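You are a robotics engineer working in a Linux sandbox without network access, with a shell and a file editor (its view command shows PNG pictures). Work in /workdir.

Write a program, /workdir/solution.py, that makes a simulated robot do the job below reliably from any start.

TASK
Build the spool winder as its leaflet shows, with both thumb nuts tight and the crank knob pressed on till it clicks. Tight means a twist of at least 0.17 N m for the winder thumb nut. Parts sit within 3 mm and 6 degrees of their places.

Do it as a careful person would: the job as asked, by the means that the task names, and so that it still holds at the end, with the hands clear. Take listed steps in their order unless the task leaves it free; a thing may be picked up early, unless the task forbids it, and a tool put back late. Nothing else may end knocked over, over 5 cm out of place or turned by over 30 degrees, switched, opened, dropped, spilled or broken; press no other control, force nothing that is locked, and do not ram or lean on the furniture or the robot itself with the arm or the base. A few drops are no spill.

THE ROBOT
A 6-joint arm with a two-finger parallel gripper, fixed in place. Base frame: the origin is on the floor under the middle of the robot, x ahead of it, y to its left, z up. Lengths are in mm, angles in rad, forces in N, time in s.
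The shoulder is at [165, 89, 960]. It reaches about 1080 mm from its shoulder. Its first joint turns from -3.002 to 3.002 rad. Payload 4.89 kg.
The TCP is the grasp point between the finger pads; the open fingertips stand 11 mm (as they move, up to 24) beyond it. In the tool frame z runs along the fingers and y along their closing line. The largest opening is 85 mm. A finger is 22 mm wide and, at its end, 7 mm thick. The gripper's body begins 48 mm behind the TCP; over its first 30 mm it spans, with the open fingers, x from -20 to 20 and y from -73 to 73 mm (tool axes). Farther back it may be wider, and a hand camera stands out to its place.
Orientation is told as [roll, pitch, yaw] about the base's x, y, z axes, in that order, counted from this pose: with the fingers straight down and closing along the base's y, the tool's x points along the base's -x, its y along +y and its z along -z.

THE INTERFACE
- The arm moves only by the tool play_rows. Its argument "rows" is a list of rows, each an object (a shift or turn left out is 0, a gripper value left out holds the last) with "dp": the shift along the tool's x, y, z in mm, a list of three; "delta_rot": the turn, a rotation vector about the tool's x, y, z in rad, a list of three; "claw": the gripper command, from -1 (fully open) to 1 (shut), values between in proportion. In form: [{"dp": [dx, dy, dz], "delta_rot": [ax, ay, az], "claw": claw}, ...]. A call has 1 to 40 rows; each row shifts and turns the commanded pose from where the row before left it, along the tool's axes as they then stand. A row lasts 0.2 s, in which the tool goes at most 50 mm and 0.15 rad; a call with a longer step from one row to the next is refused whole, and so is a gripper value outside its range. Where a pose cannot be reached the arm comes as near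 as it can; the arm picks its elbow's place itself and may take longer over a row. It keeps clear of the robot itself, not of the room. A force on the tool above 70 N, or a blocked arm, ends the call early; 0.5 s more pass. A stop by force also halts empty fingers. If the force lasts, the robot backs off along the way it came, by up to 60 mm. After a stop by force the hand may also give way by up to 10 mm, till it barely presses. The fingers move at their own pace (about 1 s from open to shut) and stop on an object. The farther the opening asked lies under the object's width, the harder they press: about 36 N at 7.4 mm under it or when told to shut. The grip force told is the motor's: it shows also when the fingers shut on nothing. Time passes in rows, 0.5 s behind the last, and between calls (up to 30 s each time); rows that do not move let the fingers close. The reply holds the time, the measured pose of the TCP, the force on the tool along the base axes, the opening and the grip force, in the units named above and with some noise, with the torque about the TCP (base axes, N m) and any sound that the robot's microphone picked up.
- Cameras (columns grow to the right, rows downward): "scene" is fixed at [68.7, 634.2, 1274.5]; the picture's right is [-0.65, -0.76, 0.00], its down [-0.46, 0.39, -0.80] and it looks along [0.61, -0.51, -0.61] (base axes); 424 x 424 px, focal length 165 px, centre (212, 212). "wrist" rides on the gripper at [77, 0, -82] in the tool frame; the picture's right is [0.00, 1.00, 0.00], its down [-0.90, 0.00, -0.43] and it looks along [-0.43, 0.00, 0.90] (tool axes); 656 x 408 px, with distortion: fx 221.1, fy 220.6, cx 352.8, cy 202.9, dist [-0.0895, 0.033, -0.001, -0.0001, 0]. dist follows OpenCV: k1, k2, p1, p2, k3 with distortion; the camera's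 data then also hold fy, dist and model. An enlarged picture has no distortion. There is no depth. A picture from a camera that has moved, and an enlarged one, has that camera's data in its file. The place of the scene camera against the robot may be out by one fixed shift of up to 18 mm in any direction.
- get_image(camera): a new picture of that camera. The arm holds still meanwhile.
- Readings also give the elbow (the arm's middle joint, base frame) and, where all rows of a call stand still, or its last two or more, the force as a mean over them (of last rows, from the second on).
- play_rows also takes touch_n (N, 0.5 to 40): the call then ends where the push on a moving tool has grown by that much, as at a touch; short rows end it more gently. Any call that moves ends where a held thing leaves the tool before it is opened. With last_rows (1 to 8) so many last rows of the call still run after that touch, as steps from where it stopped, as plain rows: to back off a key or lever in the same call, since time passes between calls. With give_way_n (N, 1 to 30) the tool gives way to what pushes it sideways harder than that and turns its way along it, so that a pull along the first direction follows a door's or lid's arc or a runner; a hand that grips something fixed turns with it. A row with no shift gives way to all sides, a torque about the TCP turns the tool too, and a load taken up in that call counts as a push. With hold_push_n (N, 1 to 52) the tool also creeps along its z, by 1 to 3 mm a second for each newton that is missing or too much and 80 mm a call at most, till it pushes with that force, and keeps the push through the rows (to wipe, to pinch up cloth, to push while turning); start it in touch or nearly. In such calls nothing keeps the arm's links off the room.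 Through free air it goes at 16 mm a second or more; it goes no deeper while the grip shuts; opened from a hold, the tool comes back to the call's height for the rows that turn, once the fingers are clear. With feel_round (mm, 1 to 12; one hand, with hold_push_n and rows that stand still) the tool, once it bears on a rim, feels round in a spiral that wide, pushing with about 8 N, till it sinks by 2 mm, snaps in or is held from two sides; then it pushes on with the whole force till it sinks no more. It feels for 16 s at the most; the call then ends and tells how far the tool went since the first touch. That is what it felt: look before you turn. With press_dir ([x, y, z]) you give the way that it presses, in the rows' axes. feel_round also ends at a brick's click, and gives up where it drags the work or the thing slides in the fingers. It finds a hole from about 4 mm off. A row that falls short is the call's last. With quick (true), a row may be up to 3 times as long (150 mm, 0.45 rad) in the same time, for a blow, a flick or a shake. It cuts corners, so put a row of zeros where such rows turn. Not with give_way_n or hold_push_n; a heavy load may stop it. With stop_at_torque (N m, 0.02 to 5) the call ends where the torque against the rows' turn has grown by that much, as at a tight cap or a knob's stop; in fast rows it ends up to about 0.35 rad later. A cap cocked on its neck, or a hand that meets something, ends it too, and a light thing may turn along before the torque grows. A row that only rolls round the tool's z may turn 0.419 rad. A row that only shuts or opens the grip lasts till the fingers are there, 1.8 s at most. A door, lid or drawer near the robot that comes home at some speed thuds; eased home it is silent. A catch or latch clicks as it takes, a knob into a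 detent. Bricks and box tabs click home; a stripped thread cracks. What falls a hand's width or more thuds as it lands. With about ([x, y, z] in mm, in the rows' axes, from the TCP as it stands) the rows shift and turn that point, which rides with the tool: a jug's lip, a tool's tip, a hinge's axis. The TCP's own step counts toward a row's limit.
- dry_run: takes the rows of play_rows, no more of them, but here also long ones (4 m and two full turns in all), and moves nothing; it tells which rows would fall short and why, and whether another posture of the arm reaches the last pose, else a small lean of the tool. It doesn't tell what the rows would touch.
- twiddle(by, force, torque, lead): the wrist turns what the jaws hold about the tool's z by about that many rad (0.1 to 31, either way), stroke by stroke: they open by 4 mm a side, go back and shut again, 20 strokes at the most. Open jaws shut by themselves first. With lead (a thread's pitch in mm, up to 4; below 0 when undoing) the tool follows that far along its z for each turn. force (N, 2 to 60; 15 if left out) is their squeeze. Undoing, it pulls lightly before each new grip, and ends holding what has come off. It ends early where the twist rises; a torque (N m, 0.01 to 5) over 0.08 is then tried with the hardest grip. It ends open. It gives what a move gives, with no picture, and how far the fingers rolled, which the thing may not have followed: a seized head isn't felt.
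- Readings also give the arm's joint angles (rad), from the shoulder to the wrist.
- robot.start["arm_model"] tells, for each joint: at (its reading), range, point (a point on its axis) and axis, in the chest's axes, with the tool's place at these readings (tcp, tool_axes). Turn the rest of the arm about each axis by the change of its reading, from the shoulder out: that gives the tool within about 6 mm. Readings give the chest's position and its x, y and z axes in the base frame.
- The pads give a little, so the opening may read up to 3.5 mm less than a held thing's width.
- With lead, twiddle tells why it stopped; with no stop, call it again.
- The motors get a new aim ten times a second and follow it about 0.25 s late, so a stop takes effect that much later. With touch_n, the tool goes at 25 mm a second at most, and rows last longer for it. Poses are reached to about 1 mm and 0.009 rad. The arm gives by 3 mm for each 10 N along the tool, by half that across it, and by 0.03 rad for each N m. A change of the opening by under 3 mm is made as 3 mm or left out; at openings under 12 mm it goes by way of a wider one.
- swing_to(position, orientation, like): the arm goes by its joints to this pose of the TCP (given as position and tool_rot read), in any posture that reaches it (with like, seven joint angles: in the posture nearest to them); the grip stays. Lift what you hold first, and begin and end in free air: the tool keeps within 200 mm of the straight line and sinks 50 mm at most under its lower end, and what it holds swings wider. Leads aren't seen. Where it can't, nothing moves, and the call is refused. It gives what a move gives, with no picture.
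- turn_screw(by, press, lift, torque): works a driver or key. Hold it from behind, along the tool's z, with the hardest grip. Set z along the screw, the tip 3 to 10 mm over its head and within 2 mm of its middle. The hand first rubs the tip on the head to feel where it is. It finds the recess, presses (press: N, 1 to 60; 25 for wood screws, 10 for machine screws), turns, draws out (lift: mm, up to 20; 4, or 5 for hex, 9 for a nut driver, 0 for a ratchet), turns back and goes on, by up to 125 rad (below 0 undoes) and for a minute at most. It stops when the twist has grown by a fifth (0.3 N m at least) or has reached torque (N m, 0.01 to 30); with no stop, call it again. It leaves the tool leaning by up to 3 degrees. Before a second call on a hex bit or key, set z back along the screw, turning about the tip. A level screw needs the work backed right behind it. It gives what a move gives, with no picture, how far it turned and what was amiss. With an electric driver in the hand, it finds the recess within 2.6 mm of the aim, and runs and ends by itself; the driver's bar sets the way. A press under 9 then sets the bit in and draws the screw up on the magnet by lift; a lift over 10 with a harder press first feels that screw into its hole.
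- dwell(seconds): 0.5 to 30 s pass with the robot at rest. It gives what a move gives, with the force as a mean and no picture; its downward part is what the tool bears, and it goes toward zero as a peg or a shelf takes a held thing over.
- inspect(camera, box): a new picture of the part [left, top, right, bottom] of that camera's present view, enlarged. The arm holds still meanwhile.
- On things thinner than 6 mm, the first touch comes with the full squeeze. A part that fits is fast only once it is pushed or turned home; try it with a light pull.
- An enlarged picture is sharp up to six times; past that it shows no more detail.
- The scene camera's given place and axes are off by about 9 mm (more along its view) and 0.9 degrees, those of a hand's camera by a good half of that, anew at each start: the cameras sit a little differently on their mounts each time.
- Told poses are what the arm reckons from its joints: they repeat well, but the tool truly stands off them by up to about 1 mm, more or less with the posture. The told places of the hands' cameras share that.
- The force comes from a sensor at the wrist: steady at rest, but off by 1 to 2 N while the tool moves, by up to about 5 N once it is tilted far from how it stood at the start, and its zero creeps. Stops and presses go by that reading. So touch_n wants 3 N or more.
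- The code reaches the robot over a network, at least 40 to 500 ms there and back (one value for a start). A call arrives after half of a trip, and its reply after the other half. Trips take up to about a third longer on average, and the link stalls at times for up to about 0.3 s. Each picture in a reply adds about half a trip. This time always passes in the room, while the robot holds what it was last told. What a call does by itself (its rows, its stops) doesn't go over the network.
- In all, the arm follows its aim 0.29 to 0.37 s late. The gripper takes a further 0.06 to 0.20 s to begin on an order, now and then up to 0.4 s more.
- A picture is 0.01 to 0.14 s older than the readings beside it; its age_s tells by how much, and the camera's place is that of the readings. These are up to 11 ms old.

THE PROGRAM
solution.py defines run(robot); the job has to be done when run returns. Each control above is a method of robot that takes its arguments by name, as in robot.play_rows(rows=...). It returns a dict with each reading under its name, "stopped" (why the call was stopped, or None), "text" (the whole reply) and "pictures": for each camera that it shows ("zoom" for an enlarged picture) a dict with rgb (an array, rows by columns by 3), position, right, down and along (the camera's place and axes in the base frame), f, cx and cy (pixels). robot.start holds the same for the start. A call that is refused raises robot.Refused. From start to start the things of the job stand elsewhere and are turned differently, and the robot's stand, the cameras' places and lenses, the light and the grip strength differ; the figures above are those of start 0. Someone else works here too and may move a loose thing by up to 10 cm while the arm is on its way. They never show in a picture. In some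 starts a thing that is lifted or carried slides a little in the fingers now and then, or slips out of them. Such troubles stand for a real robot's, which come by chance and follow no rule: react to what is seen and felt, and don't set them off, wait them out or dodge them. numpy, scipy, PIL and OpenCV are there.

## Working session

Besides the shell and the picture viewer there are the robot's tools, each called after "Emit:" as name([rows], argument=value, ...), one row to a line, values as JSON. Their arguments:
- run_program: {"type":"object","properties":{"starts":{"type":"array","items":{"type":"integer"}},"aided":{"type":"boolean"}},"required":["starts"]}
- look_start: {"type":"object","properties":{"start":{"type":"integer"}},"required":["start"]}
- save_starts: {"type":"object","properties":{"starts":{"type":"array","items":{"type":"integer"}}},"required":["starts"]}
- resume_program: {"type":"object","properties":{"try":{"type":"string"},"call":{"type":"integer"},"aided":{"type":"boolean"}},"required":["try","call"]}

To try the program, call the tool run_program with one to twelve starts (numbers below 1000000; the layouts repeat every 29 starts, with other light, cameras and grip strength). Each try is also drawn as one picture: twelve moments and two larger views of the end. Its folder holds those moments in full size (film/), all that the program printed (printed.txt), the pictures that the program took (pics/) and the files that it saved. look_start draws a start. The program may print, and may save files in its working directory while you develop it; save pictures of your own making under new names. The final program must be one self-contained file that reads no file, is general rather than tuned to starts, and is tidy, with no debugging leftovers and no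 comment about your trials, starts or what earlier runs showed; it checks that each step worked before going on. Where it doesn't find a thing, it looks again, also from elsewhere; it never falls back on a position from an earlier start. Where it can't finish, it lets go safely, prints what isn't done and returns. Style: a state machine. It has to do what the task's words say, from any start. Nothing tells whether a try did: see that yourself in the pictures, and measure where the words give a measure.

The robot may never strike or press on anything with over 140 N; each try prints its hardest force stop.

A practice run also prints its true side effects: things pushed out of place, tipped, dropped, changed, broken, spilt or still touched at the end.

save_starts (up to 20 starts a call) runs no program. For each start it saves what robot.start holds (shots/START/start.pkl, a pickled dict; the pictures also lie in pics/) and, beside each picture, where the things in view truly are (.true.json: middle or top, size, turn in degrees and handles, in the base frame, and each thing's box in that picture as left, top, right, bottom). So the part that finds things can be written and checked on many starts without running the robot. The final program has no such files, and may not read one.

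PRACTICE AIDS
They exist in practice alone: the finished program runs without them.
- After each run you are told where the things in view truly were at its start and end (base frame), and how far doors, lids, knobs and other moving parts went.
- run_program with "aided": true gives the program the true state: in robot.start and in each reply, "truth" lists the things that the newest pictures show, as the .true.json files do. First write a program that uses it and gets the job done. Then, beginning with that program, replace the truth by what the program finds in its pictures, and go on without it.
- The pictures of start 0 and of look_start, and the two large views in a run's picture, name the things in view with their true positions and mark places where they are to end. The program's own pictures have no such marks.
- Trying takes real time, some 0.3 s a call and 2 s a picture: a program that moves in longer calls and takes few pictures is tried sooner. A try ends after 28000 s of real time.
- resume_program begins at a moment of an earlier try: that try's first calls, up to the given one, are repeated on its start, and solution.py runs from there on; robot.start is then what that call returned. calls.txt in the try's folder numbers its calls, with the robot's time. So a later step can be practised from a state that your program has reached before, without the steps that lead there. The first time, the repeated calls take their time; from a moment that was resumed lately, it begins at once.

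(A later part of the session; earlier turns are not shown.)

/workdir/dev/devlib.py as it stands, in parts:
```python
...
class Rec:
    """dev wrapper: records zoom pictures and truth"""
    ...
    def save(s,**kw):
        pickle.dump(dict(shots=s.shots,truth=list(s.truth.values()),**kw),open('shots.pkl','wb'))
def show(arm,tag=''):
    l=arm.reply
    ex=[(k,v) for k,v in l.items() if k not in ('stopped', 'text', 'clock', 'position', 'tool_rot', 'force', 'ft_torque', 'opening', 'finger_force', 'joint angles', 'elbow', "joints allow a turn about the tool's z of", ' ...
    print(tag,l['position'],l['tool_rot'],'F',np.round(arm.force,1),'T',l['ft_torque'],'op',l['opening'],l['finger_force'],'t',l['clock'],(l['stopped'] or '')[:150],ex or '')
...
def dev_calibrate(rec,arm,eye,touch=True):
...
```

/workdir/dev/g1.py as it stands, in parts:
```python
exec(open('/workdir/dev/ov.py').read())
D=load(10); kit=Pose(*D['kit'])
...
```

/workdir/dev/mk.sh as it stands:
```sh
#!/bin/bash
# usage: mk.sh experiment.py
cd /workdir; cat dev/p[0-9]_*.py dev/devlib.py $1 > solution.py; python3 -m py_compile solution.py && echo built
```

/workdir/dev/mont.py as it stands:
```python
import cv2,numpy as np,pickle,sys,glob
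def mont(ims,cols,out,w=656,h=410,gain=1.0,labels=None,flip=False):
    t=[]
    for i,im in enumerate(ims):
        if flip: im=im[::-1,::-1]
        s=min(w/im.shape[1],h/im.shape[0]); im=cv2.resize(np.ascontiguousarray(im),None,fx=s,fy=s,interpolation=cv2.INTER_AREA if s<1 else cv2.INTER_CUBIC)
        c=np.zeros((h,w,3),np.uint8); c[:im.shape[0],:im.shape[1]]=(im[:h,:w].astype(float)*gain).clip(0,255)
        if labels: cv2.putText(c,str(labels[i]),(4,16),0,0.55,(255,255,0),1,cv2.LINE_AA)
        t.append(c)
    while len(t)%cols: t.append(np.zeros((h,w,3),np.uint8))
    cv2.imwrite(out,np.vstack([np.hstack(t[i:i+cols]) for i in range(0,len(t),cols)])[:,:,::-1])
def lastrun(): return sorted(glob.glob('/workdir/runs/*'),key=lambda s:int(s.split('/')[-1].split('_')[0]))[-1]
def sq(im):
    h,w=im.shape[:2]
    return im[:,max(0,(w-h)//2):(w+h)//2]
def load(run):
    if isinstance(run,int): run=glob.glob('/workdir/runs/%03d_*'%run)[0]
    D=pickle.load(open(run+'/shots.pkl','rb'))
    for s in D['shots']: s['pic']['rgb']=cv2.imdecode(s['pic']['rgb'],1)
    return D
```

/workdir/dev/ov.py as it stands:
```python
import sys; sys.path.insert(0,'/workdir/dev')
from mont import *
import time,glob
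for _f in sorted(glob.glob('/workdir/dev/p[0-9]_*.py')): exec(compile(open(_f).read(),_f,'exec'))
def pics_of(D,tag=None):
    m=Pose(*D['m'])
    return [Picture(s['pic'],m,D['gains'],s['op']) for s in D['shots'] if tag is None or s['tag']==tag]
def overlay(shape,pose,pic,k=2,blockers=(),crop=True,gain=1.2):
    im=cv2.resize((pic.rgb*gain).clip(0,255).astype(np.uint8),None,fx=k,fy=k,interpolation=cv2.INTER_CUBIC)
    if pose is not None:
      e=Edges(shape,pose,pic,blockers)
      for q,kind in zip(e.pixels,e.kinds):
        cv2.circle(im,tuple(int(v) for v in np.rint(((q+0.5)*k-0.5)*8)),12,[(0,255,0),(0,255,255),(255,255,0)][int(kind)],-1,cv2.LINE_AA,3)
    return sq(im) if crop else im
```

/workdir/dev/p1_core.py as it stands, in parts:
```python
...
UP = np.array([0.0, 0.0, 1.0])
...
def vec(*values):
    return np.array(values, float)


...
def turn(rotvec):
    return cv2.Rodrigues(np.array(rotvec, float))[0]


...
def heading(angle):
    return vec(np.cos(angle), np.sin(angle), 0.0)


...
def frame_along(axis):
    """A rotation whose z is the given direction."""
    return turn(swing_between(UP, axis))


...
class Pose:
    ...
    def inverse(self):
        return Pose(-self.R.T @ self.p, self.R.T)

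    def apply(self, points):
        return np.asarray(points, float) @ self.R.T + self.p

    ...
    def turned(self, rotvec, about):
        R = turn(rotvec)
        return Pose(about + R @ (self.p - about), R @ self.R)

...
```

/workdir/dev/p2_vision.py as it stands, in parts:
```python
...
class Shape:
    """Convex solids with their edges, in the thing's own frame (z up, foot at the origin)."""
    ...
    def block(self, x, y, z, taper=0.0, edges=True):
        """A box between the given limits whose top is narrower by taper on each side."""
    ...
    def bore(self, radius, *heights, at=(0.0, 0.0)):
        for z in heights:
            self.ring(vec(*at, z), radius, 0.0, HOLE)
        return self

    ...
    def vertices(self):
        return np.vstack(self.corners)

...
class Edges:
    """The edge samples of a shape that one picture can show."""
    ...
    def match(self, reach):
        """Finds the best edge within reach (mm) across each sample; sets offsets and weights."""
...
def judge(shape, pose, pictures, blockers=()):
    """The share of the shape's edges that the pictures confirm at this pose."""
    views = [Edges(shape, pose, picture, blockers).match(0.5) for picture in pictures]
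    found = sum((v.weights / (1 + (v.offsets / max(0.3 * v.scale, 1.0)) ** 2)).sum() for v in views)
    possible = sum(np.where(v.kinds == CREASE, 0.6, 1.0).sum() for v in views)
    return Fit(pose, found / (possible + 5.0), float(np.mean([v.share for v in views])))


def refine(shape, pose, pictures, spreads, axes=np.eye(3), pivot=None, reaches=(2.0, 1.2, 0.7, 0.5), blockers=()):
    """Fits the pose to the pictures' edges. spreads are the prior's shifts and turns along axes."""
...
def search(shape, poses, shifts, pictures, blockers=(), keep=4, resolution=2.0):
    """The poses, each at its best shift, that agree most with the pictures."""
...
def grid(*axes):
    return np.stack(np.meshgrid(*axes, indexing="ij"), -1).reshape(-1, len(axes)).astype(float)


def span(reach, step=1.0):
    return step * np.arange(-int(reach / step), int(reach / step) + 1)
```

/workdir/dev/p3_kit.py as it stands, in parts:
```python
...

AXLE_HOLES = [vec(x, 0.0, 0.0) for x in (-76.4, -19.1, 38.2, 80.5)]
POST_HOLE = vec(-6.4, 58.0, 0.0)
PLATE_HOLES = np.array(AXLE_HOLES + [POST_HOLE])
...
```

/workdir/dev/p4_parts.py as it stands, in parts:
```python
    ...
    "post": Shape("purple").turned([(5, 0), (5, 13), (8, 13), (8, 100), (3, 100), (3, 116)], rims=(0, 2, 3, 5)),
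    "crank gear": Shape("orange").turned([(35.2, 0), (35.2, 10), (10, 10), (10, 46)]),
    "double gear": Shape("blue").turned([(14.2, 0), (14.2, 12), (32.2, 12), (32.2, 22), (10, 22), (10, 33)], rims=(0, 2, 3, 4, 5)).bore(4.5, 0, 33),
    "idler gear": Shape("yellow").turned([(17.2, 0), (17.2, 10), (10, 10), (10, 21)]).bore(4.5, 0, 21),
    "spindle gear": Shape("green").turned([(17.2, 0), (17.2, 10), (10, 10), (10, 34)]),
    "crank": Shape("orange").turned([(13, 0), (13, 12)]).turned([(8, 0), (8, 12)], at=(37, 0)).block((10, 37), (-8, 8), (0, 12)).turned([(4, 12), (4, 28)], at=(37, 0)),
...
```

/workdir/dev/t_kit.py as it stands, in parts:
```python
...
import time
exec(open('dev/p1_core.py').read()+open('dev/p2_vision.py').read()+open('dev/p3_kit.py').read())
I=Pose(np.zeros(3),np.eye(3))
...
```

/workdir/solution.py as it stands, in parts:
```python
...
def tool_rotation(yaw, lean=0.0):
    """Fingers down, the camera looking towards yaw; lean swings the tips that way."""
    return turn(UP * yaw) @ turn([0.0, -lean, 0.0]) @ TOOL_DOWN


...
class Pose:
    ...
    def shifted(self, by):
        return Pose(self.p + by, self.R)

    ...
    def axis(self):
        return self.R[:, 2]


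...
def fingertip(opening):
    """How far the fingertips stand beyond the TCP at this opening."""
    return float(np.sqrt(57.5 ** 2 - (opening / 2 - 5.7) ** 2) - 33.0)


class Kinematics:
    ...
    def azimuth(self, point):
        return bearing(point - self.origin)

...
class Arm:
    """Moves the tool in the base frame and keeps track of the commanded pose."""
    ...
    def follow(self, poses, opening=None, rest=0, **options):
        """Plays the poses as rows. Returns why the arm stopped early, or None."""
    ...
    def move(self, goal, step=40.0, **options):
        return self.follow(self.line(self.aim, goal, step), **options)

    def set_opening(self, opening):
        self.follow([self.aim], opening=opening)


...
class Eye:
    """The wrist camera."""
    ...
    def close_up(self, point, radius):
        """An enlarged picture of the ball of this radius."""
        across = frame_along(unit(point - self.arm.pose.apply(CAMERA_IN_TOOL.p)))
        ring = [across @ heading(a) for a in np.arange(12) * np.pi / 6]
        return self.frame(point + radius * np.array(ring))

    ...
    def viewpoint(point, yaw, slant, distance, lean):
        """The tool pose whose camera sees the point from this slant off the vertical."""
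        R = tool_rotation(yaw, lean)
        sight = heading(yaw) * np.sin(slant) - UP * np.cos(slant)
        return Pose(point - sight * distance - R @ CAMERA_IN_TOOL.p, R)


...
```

View /workdir/tmp/a.png

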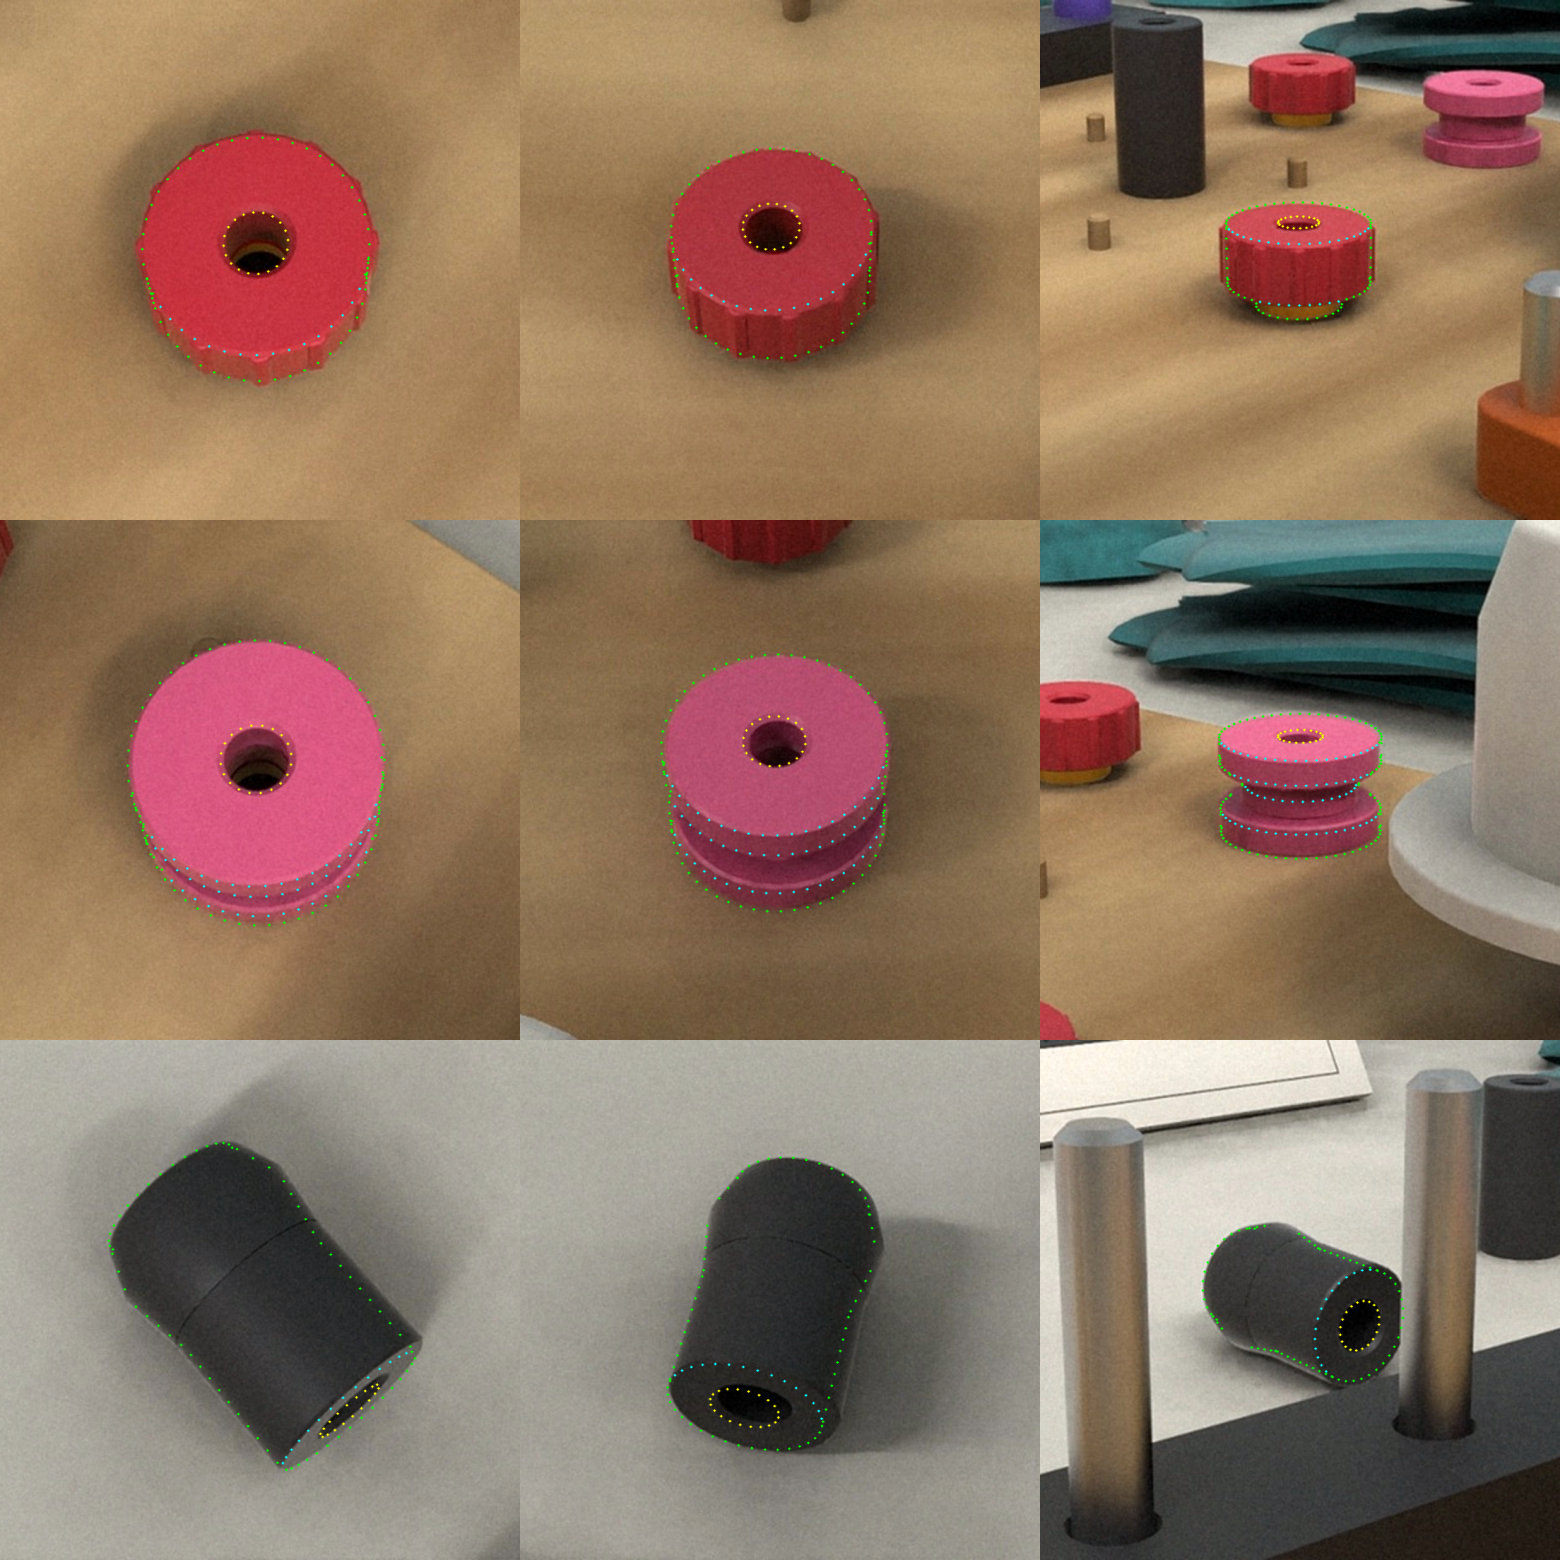

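```bash
cd /workdir; cat > dev/g2.py <<'EOF'
exec(open('/workdir/dev/ov.py').read())
D=load(10); kit=Pose(*D['kit'])
T={'crank gear':[396,454,749],'double gear':[281,394,749],'idler gear':[438,300,749],'spindle gear':[323,211,749],'crank':[633,-98,749],'hub':[742,-147,749],'nut':[721,-62,749],'roller':[817,-110,749],'spacer':[675,-187,749],'pillar':[795,-40,749],'knob':[917,96,750],'axle':[836,71,749],'post':[925,-18,752],'stud1':kit.apply([-136,0,0]),'stud2':kit.apply([136,0,0])}
M={
'axle':(lambda r,c,h,H:Shape().turned([(r,14),(r,H-h),(c,H)],rims=(1,2)),[4,3,1.2,53.7]),
'spacer':(lambda r,H,b:Shape('white').turned([(r,0),(r,H)]).bore(b,H),[9,12,4.5]),
'pillar':(lambda r,H,b:Shape('black').turned([(r,0),(r,H)]).bore(b,H),[9,34,3.6]),
'nut':(lambda a,h,r,H,b:Shape('red').turned([(a,0),(a,h),(r,h),(r,H)],rims=(0,2,3)).bore(b,H),[7,4,11.6,14,3.5]),
'roller':(lambda r,h,g,k,H,b:Shape('pink').turned([(r,0),(r,h),(g,k),(g,H-k),(r,H-h),(r,H)],rims=(0,1,2,4,5)).bore(b,H),[13,4,9,6,16,3.6]),
'knob':(lambda r,h,R,k,t,H,b:Shape('black').turned([(r,0),(r,h),(R,k),(t,H)],rims=(0,3)).bore(b,0),[9.5,14,10.5,24,8.5,30,4.4]),
'hub':(lambda a,h,R,k,r,j,t,H:Shape('white').turned([(a,0),(a,h),(R,h),(R,k),(r,k),(r,j),(t,H)],rims=(0,2,3,4,6)),[13,14,36,18,26,50,23,62]),
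'post':(lambda r,h,p,H,c:Shape('purple').turned([(r,12),(r,h),(p,h),(p,H-1),(c,H)],rims=(1,2,4)),[8,100,3,116,2.2]),
'crank gear':(lambda R,h,r,H:Shape('orange').turned([(R,0),(R,h),(r,h),(r,H)]),[35.2,10,10,46]),
'double gear':(lambda R,h,r,H,b:Shape('blue').turned([(R,12),(R,h),(r,h),(r,H)],rims=(1,2,3)).bore(b,H),[32.2,22,10,33,4.5]),
'idler gear':(lambda R,h,r,H,b:Shape('yellow').turned([(R,0),(R,h),(r,h),(r,H)]).bore(b,H),[17.2,10,10,21,4.5]),
'spindle gear':(lambda R,h,r,H:Shape('green').turned([(R,0),(R,h),(r,h),(r,H)]),[17.2,10,10,34]),
'crank':(lambda R,h,w,L,p,H,s,k:Shape('orange').turned([(R,0),(R,h)]).turned([(w,0),(w,k)],at=(L,0)).block((10,L),(-w,w),(0,k)).turned([(p,k),(p,H-1),(p-1,H)],at=(L,0)).block((-s,s),(-s,s),(h-.01,h)),[13,12,8,37,4,28,6.8,12]),
'stud':(lambda r,c,H:Shape().turned([(r,0),(r,H-.9),(c,H)],rims=(0,2)),[3,2.2,58]),
}
ims=[]
for n in sys.argv[1].split(','):
    P=np.array(T[n],float); mk,x=M[n.rstrip('12')]; x=np.array(x,float); sh=mk(*x); pics=pics_of(D,n)
    if n=='knob': poses=[Pose(P-heading(a)*15,frame_along(heading(a))) for a in np.arange(24)*np.pi/12]; sp=(2,2,1,.1,.1,.2)
    elif n=='crank': poses=[Pose(P-turn(UP*a)@vec(16,0,0),turn(UP*a)) for a in np.radians([34])]; sp=(2,2,0,0,0,.1)
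    else: poses=[Pose(P,np.eye(3))]; sp=(2,2,0,0,0,0) if n not in('axle','post') else (2,2,0,.02,.02,0)
    g=search(sh,poses,grid(span(4,.5),span(4,.5),[0]),pics,keep=2)
    pose=max((refine(sh,q,pics,sp) for q in g),key=lambda f:f.quality).pose
    def score(x,s):
        sh=mk(*x); V=[Edges(sh,pose,p).match(s*1.5) for p in pics]
        return sum((v.weights*np.exp(-(v.offsets/v.scale/s)**2)).sum() for v in V)/sum(len(v.weights) for v in V)
    for s,rng in ((.7,span(3,.5)),(.5,span(1,.25)),(.3,span(.4,.1))):
        for k in range(len(x)):
            e=np.eye(len(x))[k]; x=x+e*max(rng,key=lambda d:score(x+e*d,s)-1e-4*abs(d))
        pose=refine(mk(*x),pose,pics,sp).pose
    sh=mk(*x)
    print(n,x.round(2).tolist(),kit.inverse().apply(pose.p).round(2),round(judge(sh,pose,pics).quality,2),flush=True)
    o=[overlay(sh,pose,p) for p in pics]; ims+=[o[1],o[-1]]
mont(ims,6,'tmp/%s.png'%sys.argv[2],330,330,flip=True)
EOF
python3 dev/g2.py "axle,spacer,pillar,nut,roller,knob,stud1,stud2,post" a > tmp/o1 & python3 dev/g2.py "hub,crank gear,double gear,idler gear,spindle gear,crank" b > tmp/o2; wait; cat tmp/o1 tmp/o2
```

```text
axle [4.0, 2.65, 1.4, 53.35] [248.42 105.01 -15.76] 0.67
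spacer [9.0, 11.25, 4.15] [ 316.5  -190.94  -15.76] 0.68
pillar [8.9, 33.15, 3.25] [297.44  -1.84 -15.76] 0.44
nut [2.9, 3.9, 11.85, 13.65, 3.6] [260.27 -69.99 -15.76] 0.46
roller [12.85, 4.5, 10.65, 8.5, 15.65, 3.35] [362.17 -36.03 -15.76] 0.46
knob [9.65, 14.4, 10.75, 25.5, 8.5, 29.75, 4.95] [288.64 165.51 -14.79] 0.56
stud1 [2.9, 1.95, 58.0] [-1.3631e+02  1.0000e-02  0.0000e+00] 0.64
stud2 [2.9, 2.05, 58.0] [135.44   0.19   0.  ] 0.6
hub [13.25, 18.0, 35.75, 16.25, 26.0, 49.9, 21.85, 61.3] [ 336.45 -114.74  -15.76] 0.45
crank gear [35.3, 10.15, 10.0, 44.1] [-333.39   65.    -15.76] 0.37
double gear [32.2, 22.25, 9.85, 31.9, 4.25] [-372.49  -58.97  -15.76] 0.49
idler gear [17.3, 10.2, 9.9, 20.0, 4.25] [-194.48  -13.92  -15.76] 0.49
spindle gear [17.45, 10.0, 10.1, 31.9] [-213.37 -157.98  -15.76] 0.37
crank [13.1, 11.75, 8.0, 36.2, 4.0, 27.5, 6.55, 11.0] [ 221.49 -173.84  -15.76] 0.56/workdir/dev/p2_vision.py:33: RuntimeWarning: invalid value encountered in divide
  normals /= np.linalg.norm(normals, axis=1, keepdims=True)
Traceback (most recent call last):
  File "/workdir/dev/g2.py", line 33, in <module>
    e=np.eye(len(x))[k]; x=x+e*max(rng,key=lambda d:score(x+e*d,s)-1e-4*abs(d))
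                               ~~~^^^^^^^^^^^^^^^^^^^^^^^^^^^^^^^^^^^^^^^^^^^^^
  File "/workdir/dev/g2.py", line 33, in <lambda>
    e=np.eye(len(x))[k]; x=x+e*max(rng,key=lambda d:score(x+e*d,s)-1e-4*abs(d))
                                                    ~~~~~^^^^^^^^^
  File "/workdir/dev/g2.py", line 29, in score
    sh=mk(*x); V=[Edges(sh,pose,p).match(s*1.5) for p in pics]
                  ~~~~~~~~~~~~~~~~~~~~~~^^^^^^^
  File "/workdir/dev/p2_vision.py", line 212, in match
    size, strength = edge_strength(profiles, self.kinds, self.colour, step)
                     ~~~~~~~~~~~~~^^^^^^^^^^^^^^^^^^^^^^^^^^^^^^^^^^^^^^^^^
  File "/workdir/dev/p2_vision.py", line 167, in edge_strength
    like = np.pad(likeness(profiles[outline], colour), ((0, 0), (3, 3)), mode="edge")
                  ~~~~~~~~^^^^^^^^^^^^^^^^^^^^^^^^^^^
  File "/workdir/dev/p2_vision.py", line 136, in likeness
    hsv = cv2.cvtColor(np.ascontiguousarray(rgb, np.float32).reshape(-1, 1, 3), cv2.COLOR_RGB2HSV)
cv2.error: OpenCV(4.12.0) /io/opencv/modules/imgproc/src/color.cpp:199: error: (-215:Assertion failed) !_src.empty() in function 'cvtColor'
```

View /workdir/tmp/b.png

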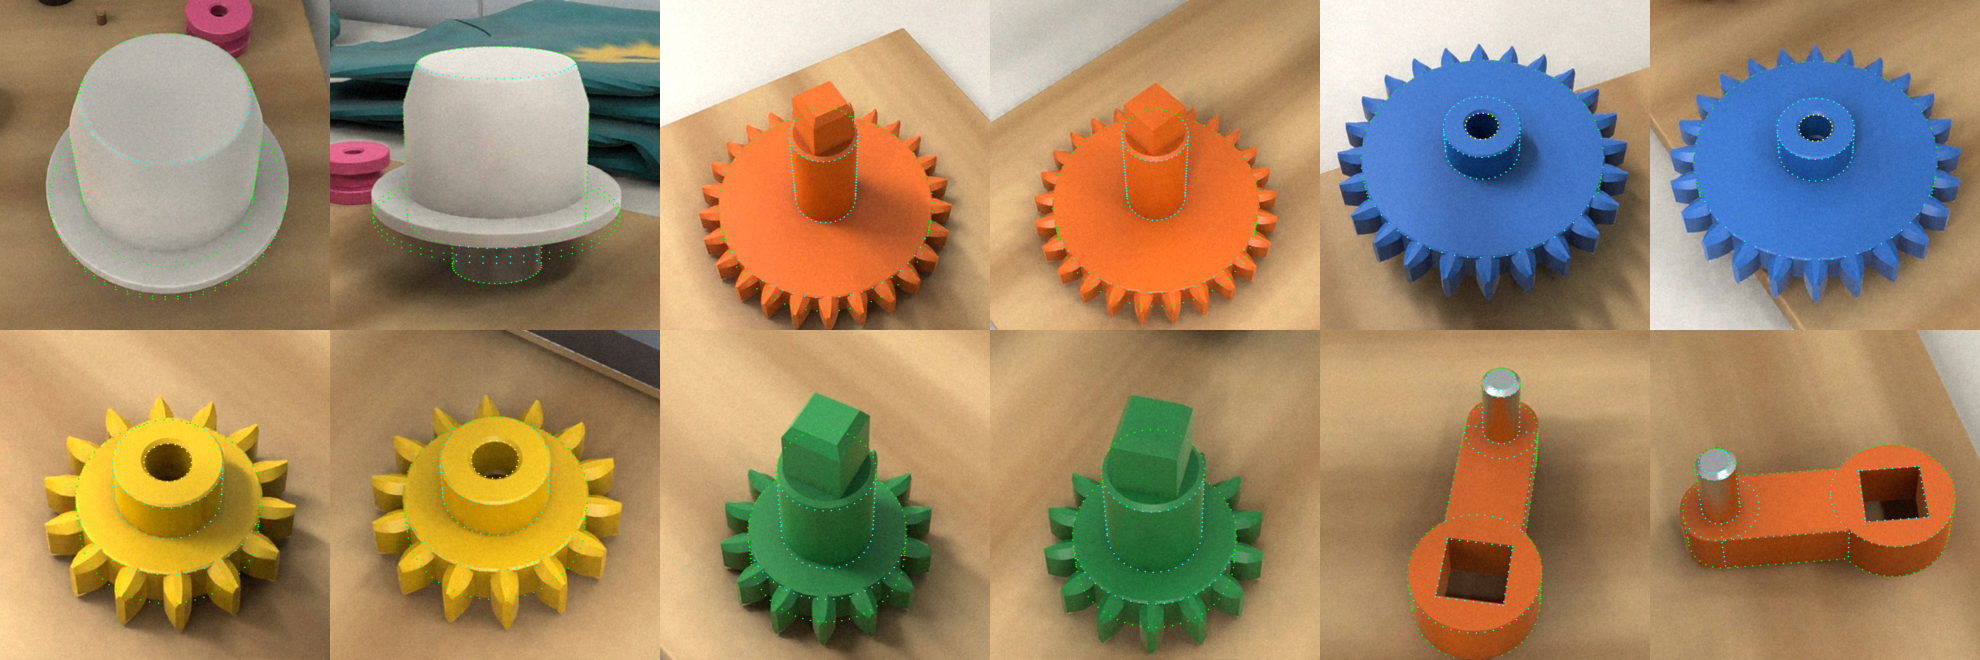

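```bash
cd /workdir
python3 - <<'EOF'
s=open('dev/p3_kit.py').read()
s=s.replace("(-76.4, -19.1, 38.2, 80.5)","(-75.95, -18.65, 38.65, 80.95)").replace("vec(-6.4, 58.0, 0.0)","vec(-5.95, 58.0, 0.0)\nSTUDS = [vec(-135.95, 0.0, 0.0), vec(135.95, 0.0, 0.0)]")
open('dev/p3_kit.py','w').write(s)
s=open('dev/p2_vision.py').read()
s=s.replace('''    hsv = cv2.cvtColor(np.asc''','''    if not rgb.size:
        return np.zeros(rgb.shape[:-1])
    hsv = cv2.cvtColor(np.asc''')
open('dev/p2_vision.py','w').write(s)
EOF
cat > dev/p4_parts.py <<'EOF'


# ----------------------------------------------------------------------------- the parts

def with_square(shape, z):
    return shape.block((-6.2, 6.2), (-6.2, 6.2), (z, z + 12.0)).block((-6.2, 6.2), (-6.2, 6.2), (z + 12.0, z + 15.5), 1.5)


SHAPES = {
    "axle": Shape().turned([(2.8, 0), (4.0, 1.2), (4.0, 52.6), (2.7, 53.8)]),
    "spacer": Shape("white").turned([(9, 0), (9, 11.7)]).bore(4.2, 0, 11.7),
    "pillar": Shape("black").turned([(8.9, 0), (8.9, 33.7)]).bore(3.3, 0, 33.7),
    "nut": Shape("red").turned([(7, 0), (7, 4), (11.85, 4), (11.85, 14)], rims=(0, 2, 3)).bore(3.6, 0, 14),
    "roller": Shape("pink").turned([(12.9, 0), (12.9, 4.5), (9, 6), (9, 10), (12.9, 11.5), (12.9, 16)], rims=(0, 1, 4, 5)).bore(3.4, 0, 16),
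    "knob": Shape("black").turned([(9.65, 0), (9.65, 14.4), (10.75, 25.3), (8.5, 29.8)], rims=(0, 3)).bore(4.9, 0),
    "hub": Shape("white").turned([(13.1, 0), (13.1, 19), (35.9, 19), (35.9, 23), (26, 23), (26, 50.2), (21.9, 61.7)], rims=(0, 2, 3, 4, 6)),
    "post": Shape("purple").turned([(5, 0), (5, 13), (8, 13), (8, 100), (3, 100), (3, 116)], rims=(0, 2, 3, 5)),
    "crank gear": Shape("orange").turned([(35.3, 0), (35.3, 10.5), (10, 10.5), (10, 44.5)]),
    "double gear": Shape("blue").turned([(14.2, 0), (14.2, 12), (32.2, 12), (32.2, 22.5), (9.9, 22.5), (9.9, 32.3)], rims=(0, 2, 3, 4, 5)).bore(4.25, 0, 32.3),
    "idler gear": Shape("yellow").turned([(17.3, 0), (17.3, 10.5), (9.9, 10.5), (9.9, 20.4)]).bore(4.25, 0, 20.4),
    "spindle gear": Shape("green").turned([(17.4, 0), (17.4, 10.4), (10, 10.4), (10, 32.3)]),
    "crank": Shape("orange").turned([(13, 0), (13, 12)]).turned([(8, 0), (8, 11.3)], at=(36.1, 0), rims=()).block((10, 36), (-8, 8), (0, 11.3)).turned([(4, 11.3), (4, 27), (3, 28)], at=(36.1, 0)).block((-6.5, 6.5), (-6.5, 6.5), (11.9, 12)),
    "stud": Shape().turned([(2.9, 0), (2.9, 57.1), (2.0, 58)], rims=(0, 2)),
}
EOF
cat >> dev/devlib.py <<'EOF'
def dev_locate(arm,eye,go,name,P,r,az=None,yaws=(0,),sp=(2,2,1,.03,.03,0),reach=4):
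    P=np.array(P,float); sh=SHAPES[name]; az=arm.kin.azimuth(P) if az is None else az; pics=[]
    c=P+UP*sh.vertices[:,2].max()/2
    for dy in (0.8,-0.8):
        go(eye.viewpoint(c,az+dy,0.55,190+r,0.2)); pics.append(eye.close_up(c,r+5))
    g=search(sh,[Pose(P,turn(UP*a)) for a in yaws],grid(span(reach,.5),span(reach,.5),[0]),pics,keep=2)
    f=max((refine(sh,q,pics,sp) for q in g),key=lambda f:f.quality)
    print('located',name,f.pose.p.round(2),f.pose.axis.round(3),round(f.quality,2))
    return f.pose,pics
def pr(arm,tag):
    show(arm,tag)
    t=arm.reply['text'].split('\n'); ex=[l for l in t if l.split(':')[0] not in ('clock','position','tool_rot','force','ft_torque','opening','finger_force','joint angles','elbow',"joints allow a turn about the tool's z of",'chest position','chest axes','mean force') and not l.startswith('stopped')]
    if ex: print('    ',ex)
EOF
cat > dev/e2.py <<'EOF'
def run(robot):
    rec=Rec(robot); arm=Arm(rec); eye=Eye(rec,arm); kin=arm.kin
    B,kit,fy,go=dev_calibrate(rec,arm,eye)
    R=tool_rotation(fy); z0=kit.p[2]-16
    for i,off in enumerate([(0,0),(1.5,0),(0,2.5),(-3,2)]):
        rec.tag='axle%d'%i
        P=B.apply([205+42*i,134,0]); P[2]=z0
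        a,_=dev_locate(arm,eye,go,'axle',P,30)
        g=Pose(a.apply([0,0,29])+UP*fingertip(8),R)
        go(g.shifted(UP*70)); arm.set_opening(22); arm.move(g,step=15,rest=1); arm.set_opening(0); pr(arm,'grip')
        held=arm.pose.inverse()@a
        arm.move(g.shifted(UP*25),step=8); pr(arm,'lift'); arm.move(g.shifted(UP*100))
        H=kit.apply(AXLE_HOLES[i]+vec(*off,0))
        t=Pose(H-R@held.p,R)
        go(t.shifted(UP*80)); arm.move(t.shifted(UP*20),rest=1); p=eye.close_up(H+UP*20,32)
        f=refine(SHAPES['axle'],p.tool@held,[p],(1,1,1,.05,.05,0)); print('inhand',(p.tool.inverse()@f.pose).p.round(2),held.p.round(2),round(f.quality,2))
        arm.move(t.shifted(UP*3),rest=1); pr(arm,'above %s'%(kit.R.T@(arm.pose.apply(held.p)-kit.apply(AXLE_HOLES[i]))).round(2))
        arm.move(t.shifted(UP*-20),step=1.5,touch_n=6); pr(arm,'down %s'%(kit.R.T@(arm.pose.apply(held.p)-kit.apply(AXLE_HOLES[i]))).round(2))
        if arm.pose.apply(held.p)[2]>H[2]-5:
            arm.follow([arm.aim]*4,hold_push_n=10,feel_round=5); pr(arm,'feel %s'%(kit.R.T@(arm.pose.apply(held.p)-kit.apply(AXLE_HOLES[i]))).round(2))
            arm.follow([arm.aim]*2); pr(arm,'still')
            arm.aim=arm.pose
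        arm.set_opening(20); pr(arm,'open')
        arm.move(arm.aim.shifted(UP*100)); pr(arm,'up'); arm.aim=arm.pose; arm.set_opening(85)
        a,_=dev_locate(arm,eye,go,'axle',kit.apply(AXLE_HOLES[i])-UP*14,30,sp=(2,2,3,.03,.03,0)); print('top',kit.inverse().apply(a.apply([0,0,54])).round(2))
    rec.save(B=(B.p,B.R),kit=(kit.p,kit.R),m=(eye.mount_error.p,eye.mount_error.R),gains=eye.gains)
EOF
dev/mk.sh dev/e2.py
```

```text
built
```

Emit:
run_program(starts=[0], aided=true)

```text
start 0: the program ran to its end; ended at 197 s after 105 calls; force stops 0; side effects: none; picture: runs/011_start0/film.png
truly, at the start (base frame, mm): steel axle middle [806.0, 100.0, 776.0], turned -45.0 degrees; steel axle middle [836.0, 71.0, 776.0], turned -45.0 degrees; steel axle middle [865.0, 41.0, 776.0], turned -45.0 degrees; steel axle middle [895.0, 11.0, 776.0], turned -45.0 degrees; gear spacer middle [730.0, 66.0, 755.0], turned 128.0 degrees; gear spacer middle [675.0, -187.0, 755.0], turned -155.0 degrees; bridge pillar middle [795.0, -40.0, 766.0], turned 31.0 degrees; crank gear middle [396.0, 454.0, 779.0], turned -45.0 degrees; double gear middle [281.0, 394.0, 765.0], turned 85.0 degrees; idler gear middle [438.0, 300.0, 759.0], turned 57.0 degrees; spindle gear middle [323.0, 211.0, 773.0], turned -117.0 degrees; gear bridge middle [497.0, 84.0, 764.0], turned -45.0 degrees; winder crank middle [633.0, -98.0, 763.0], turned 34.0 degrees; spool hub middle [742.0, -147.0, 780.0], turned -45.0 degrees; winder thumb nut middle [721.0, -62.0, 756.0], turned -154.0 degrees; crank knob middle [917.0, 96.0, 750.0], turned -129.0 degrees
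truly, at the end (base frame, mm): steel axle middle [532.0, 226.0, 780.0], turned -45.0 degrees; steel axle middle [573.0, 185.0, 780.0], turned -45.0 degrees; steel axle middle [613.0, 145.0, 780.0], turned -45.0 degrees; steel axle middle [893.0, 12.0, 776.0], turned -45.0 degrees; gear spacer middle [730.0, 66.0, 755.0], turned 128.0 degrees; gear spacer middle [675.0, -187.0, 755.0], turned -155.0 degrees; bridge pillar middle [795.0, -40.0, 766.0], turned 31.0 degrees; bridge pillar middle [989.0, 60.0, 757.0], turned -105.0 degrees; crank gear middle [397.0, 454.0, 779.0], turned -45.0 degrees; double gear middle [281.0, 393.0, 765.0], turned 85.0 degrees; idler gear middle [439.0, 299.0, 759.0], turned 57.0 degrees; spindle gear middle [324.0, 211.0, 773.0], turned -117.0 degrees; gear bridge middle [498.0, 84.0, 764.0], turned -45.0 degrees; winder crank middle [633.0, -99.0, 763.0], turned 34.0 degrees; spool hub middle [743.0, -148.0, 780.0], turned -45.0 degrees; guide post middle [928.0, 1.0, 810.0], turned -54.0 degrees
41.78 748.23] [-0.001  0.002  1.   ] 0.53
grip [865.2, 42.4, 801.9] [0.0, 0.0, 0.785] F [ 0.2  0.  -0.2] T [-0.07, -0.07, 0.0] op 7.9 35.8 t 119.6  
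lift [865.5, 42.7, 826.4] [0.002, 0.0, 0.785] F [-0.1 -0.6 -0.2] T [0.11, -0.01, 0.0] op 7.9 35.9 t 121.2  
inhand [ 0.84 -0.23 53.71] [ 0.71 -0.17 53.67] 0.67
above [-0.13  3.49  3.27] [615.1, 149.2, 821.7] [0.002, -0.002, 0.785] F [-0.5  0.7 -0.3] T [-0.09, -0.07, 0.01] op 7.9 35.4 t 127.7  
down [-0.06  3.59 -0.33] [615.3, 149.3, 818.1] [0.002, 0.0, 0.785] F [-0.5  0.5 -0.2] T [-0.04, -0.09, 0.01] op 7.9 35.9 t 129.6 stopped in row 6: the force on the tool changed by as much as was asked; the commanded pose now lies on the row's line, as far along as the tool got 
feel [  1.16   0.04 -12.22] [613.5, 146.6, 806.2] [-0.009, 0.007, 0.785] F [-0.9  0.3  6.8] T [0.0, -0.1, 0.0] op 7.9 35.7 t 137.0 stopped in row 4: it sank and bears again, or is held from two sides; the commanded pose is now the measured one [('the tool went since the first touch', [-2.0, -2.5, -11.5])]
     ['the tool went since the first touch: [-2.0, -2.5, -11.5]']
still [613.4, 146.5, 806.2] [-0.009, 0.005, 0.785] F [-0.7  0.1  0.6] T [0.01, -0.11, -0.01] op 7.9 35.9 t 138.2  
open [613.4, 146.5, 806.2] [-0.009, 0.005, 0.785] F [-0.8  0.1  0.2] T [0.0, -0.11, 0.0] op 20.5 0.1 t 139.6  
up [612.6, 146.6, 906.2] [-0.009, 0.003, 0.785] F [-0.7  0.3 -0.4] T [-0.04, -0.11, -0.01] op 20.5 0.0 t 141.0  
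located axle [612.2  146.72 752.87] [ 0.    -0.006  1.   ] 0.56
top [38.39  0.07 42.11]
located axle [894.64  12.55 748.43] [-0.001 -0.002  1.   ] 0.6
short axle3 None [ 1.58395414 -0.38418578  3.09698729]
grip [894.8, 12.7, 807.2] [0.002, -0.003, 0.786] F [-0.5 -0.3 15.1] T [-0.04, 0.0, 0.01] op 29.2 21.4 t 170.2  
lift [893.6, 12.7, 824.2] [0.007, 0.002, 0.785] F [-0.6  0.2 -0.7] T [0.0, -0.08, 0.0] op 29.2 21.5 t 171.8  
inhand [ 0.66 -0.3  58.89] [ 0.4  -0.11 58.77] 0.24
above [-4.23  1.63  2.37] [641.1, 120.5, 825.9] [0.009, 0.002, 0.785] F [-0.1  0.5  0.1] T [-0.07, -0.03, 0.02] op 29.2 21.8 t 178.3  
down [ -4.61   1.56 -19.93] [640.7, 120.8, 803.6] [0.007, 0.002, 0.785] F [-0.6 -0.5  0. ] T [0.08, -0.12, 0.01] op 29.2 21.3 t 182.3  
open [640.7, 120.8, 803.6] [0.007, 0.002, 0.785] F [-0.8 -0.2 -0. ] T [0.05, -0.17, 0.01] op 29.2 21.4 t 188.0  
up [640.7, 120.3, 903.2] [0.009, 0.002, 0.785] F [ 0.1  0.4 -0.9] T [-0.05, -0.01, -0.02] op 29.2 21.5 t 189.4  
located axle [642.79 116.06 750.23] [-0.011 -0.006  1.   ] 0.24
top [81.27 -0.43 39.46]
```

```bash
cd /workdir; cat runs/011_start0/printed.txt | cut -c1-420 | head -36
```

```text
cal 5 [-4.43 -1.59 -9.33] [584.99 173.46 765.16] 0.043
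touch [609.7, 184.0, 789.1] [0.003, 0.002, 0.787] F [-0.1  0.2  0.3] T [-0.02, -0.02, 0.0] op 20.5 0.1 t 25.4 stopped in row 9: the force on the tool changed by as much as was asked; the commanded pose now lies on the row's line, as far along as the tool got 
cal [-4.42 -1.52 -8.95] [584.99 173.47 764.76] 0.053
located axle [805.82 101.76 747.97] [-0.001 -0.006  1.   ] 0.58
grip [805.2, 101.0, 802.3] [-0.002, -0.003, 0.785] F [-0.   0.3 -0.2] T [-0.09, -0.17, 0.0] op 7.9 35.9 t 43.8  
lift [805.2, 101.2, 826.6] [-0.002, -0.003, 0.785] F [-0.1  0.1 -0.7] T [0.0, -0.02, 0.01] op 7.9 35.9 t 45.4  
inhand [-0.56 -0.18 54.39] [-0.81  0.2  54.34] 0.64
above [-0.53  0.51  2.31] [530.6, 227.1, 821.4] [-0.002, -0.003, 0.785] F [ 0.  -0.3  0.7] T [0.05, 0.0, 0.0] op 7.9 35.7 t 52.1  
down [  0.59   0.65 -12.59] [531.3, 226.6, 806.5] [-0.007, -0.003, 0.785] F [0.4 0.  1.2] T [-0.04, -0.04, 0.0] op 7.9 35.7 t 55.5 stopped in row 14: the force on the tool changed by as much as was asked; the commanded pose now lies on the row's line, as far along as the tool got 
open [530.4, 227.0, 806.6] [-0.007, -0.003, 0.785] F [0.2 0.  0.2] T [0.03, -0.02, 0.0] op 20.5 0.0 t 56.9  
up [530.7, 226.5, 906.4] [-0.007, -0.003, 0.785] F [-0.4 -0.1 -0.7] T [0.01, -0.07, 0.0] op 20.5 0.0 t 58.2  
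located axle [530.83 227.56 753.2 ] [ 0.004 -0.005  1.   ] 0.6
top [-7.620e+01 -3.000e-02  4.244e+01]
short axle1 None [-0.12997422 -1.45287449 -1.54848197]
located axle [835.42  71.55 748.07] [-0.003  0.002  1.   ] 0.51
grip [835.0, 71.4, 801.5] [-0.002, 0.0, 0.782] F [-0.4 -0.2 -0.4] T [0.02, -0.1, 0.01] op 7.9 35.5 t 82.0  
lift [835.1, 71.5, 826.8] [0.0, 0.0, 0.782] F [-0.1  0.2 -0.9] T [-0.03, -0.02, -0.02] op 7.9 35.4 t 83.5  
inhand [-0.21 -0.22 53.5 ] [-0.41 -0.08 53.43] 0.68
above [1.25 0.1  2.01] [572.4, 185.6, 820.2] [0.0, 0.0, 0.782] F [-0.5 -0.2 -0.3] T [0.06, -0.08, 0.01] op 7.9 35.9 t 90.1  
down [  0.97   0.52 -12.09] [572.5, 186.1, 806.1] [0.0, 0.0, 0.782] F [0.4 1.  0.1] T [-0.16, 0.03, -0.01] op 7.9 35.5 t 93.3 stopped in row 13: the force on the tool changed by as much as was asked; the commanded pose now lies on the row's line, as far along as the tool got 
open [572.5, 186.1, 806.2] [0.0, 0.0, 0.782] F [ 0.2  0.5 -0. ] T [-0.06, 0.04, -0.01] op 20.5 0.2 t 94.5  
up [571.8, 185.8, 905.7] [-0.002, -0.002, 0.782] F [ 0.   0.1 -0.4] T [-0.01, 0.0, -0.02] op 20.5 0.0 t 95.9  
located axle [571.93 187.02 753.03] [-0.    -0.003  1.   ] 0.6
top [-18.69   0.23  42.27]
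located axle [864.82  41.78 748.23] [-0.001  0.002  1.   ] 0.53
grip [865.2, 42.4, 801.9] [0.0, 0.0, 0.785] F [ 0.2  0.  -0.2] T [-0.07, -0.07, 0.0] op 7.9 35.8 t 119.6  
lift [865.5, 42.7, 826.4] [0.002, 0.0, 0.785] F [-0.1 -0.6 -0.2] T [0.11, -0.01, 0.0] op 7.9 35.9 t 121.2  
inhand [ 0.84 -0.23 53.71] [ 0.71 -0.17 53.67] 0.67
above [-0.13  3.49  3.27] [615.1, 149.2, 821.7] [0.002, -0.002, 0.785] F [-0.5  0.7 -0.3] T [-0.09, -0.07, 0.01] op 7.9 35.4 t 127.7  
down [-0.06  3.59 -0.33] [615.3, 149.3, 818.1] [0.002, 0.0, 0.785] F [-0.5  0.5 -0.2] T [-0.04, -0.09, 0.01] op 7.9 35.9 t 129.6 stopped in row 6: the force on the tool changed by as much as was asked; the commanded pose now lies on the row's line, as far along as the tool got 
feel [  1.16   0.04 -12.22] [613.5, 146.6, 806.2] [-0.009, 0.007, 0.785] F [-0.9  0.3  6.8] T [0.0, -0.1, 0.0] op 7.9 35.7 t 137.0 stopped in row 4: it sank and bears again, or is held from two sides; the commanded pose is now the measured one [('the tool went since the first touch', [-2.0, -2.5, -11.5])]
     ['the tool went since the first touch: [-2.0, -2.5, -11.5]']
still [613.4, 146.5, 806.2] [-0.009, 0.005, 0.785] F [-0.7  0.1  0.6] T [0.01, -0.11, -0.01] op 7.9 35.9 t 138.2  
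open [613.4, 146.5, 806.2] [-0.009, 0.005, 0.785] F [-0.8  0.1  0.2] T [0.0, -0.11, 0.0] op 20.5 0.1 t 139.6  
up [612.6, 146.6, 906.2] [-0.009, 0.003, 0.785] F [-0.7  0.3 -0.4] T [-0.04, -0.11, -0.01] op 20.5 0.0 t 141.0  
located axle [612.2  146.72 752.87] [ 0.    -0.006  1.   ] 0.56
```

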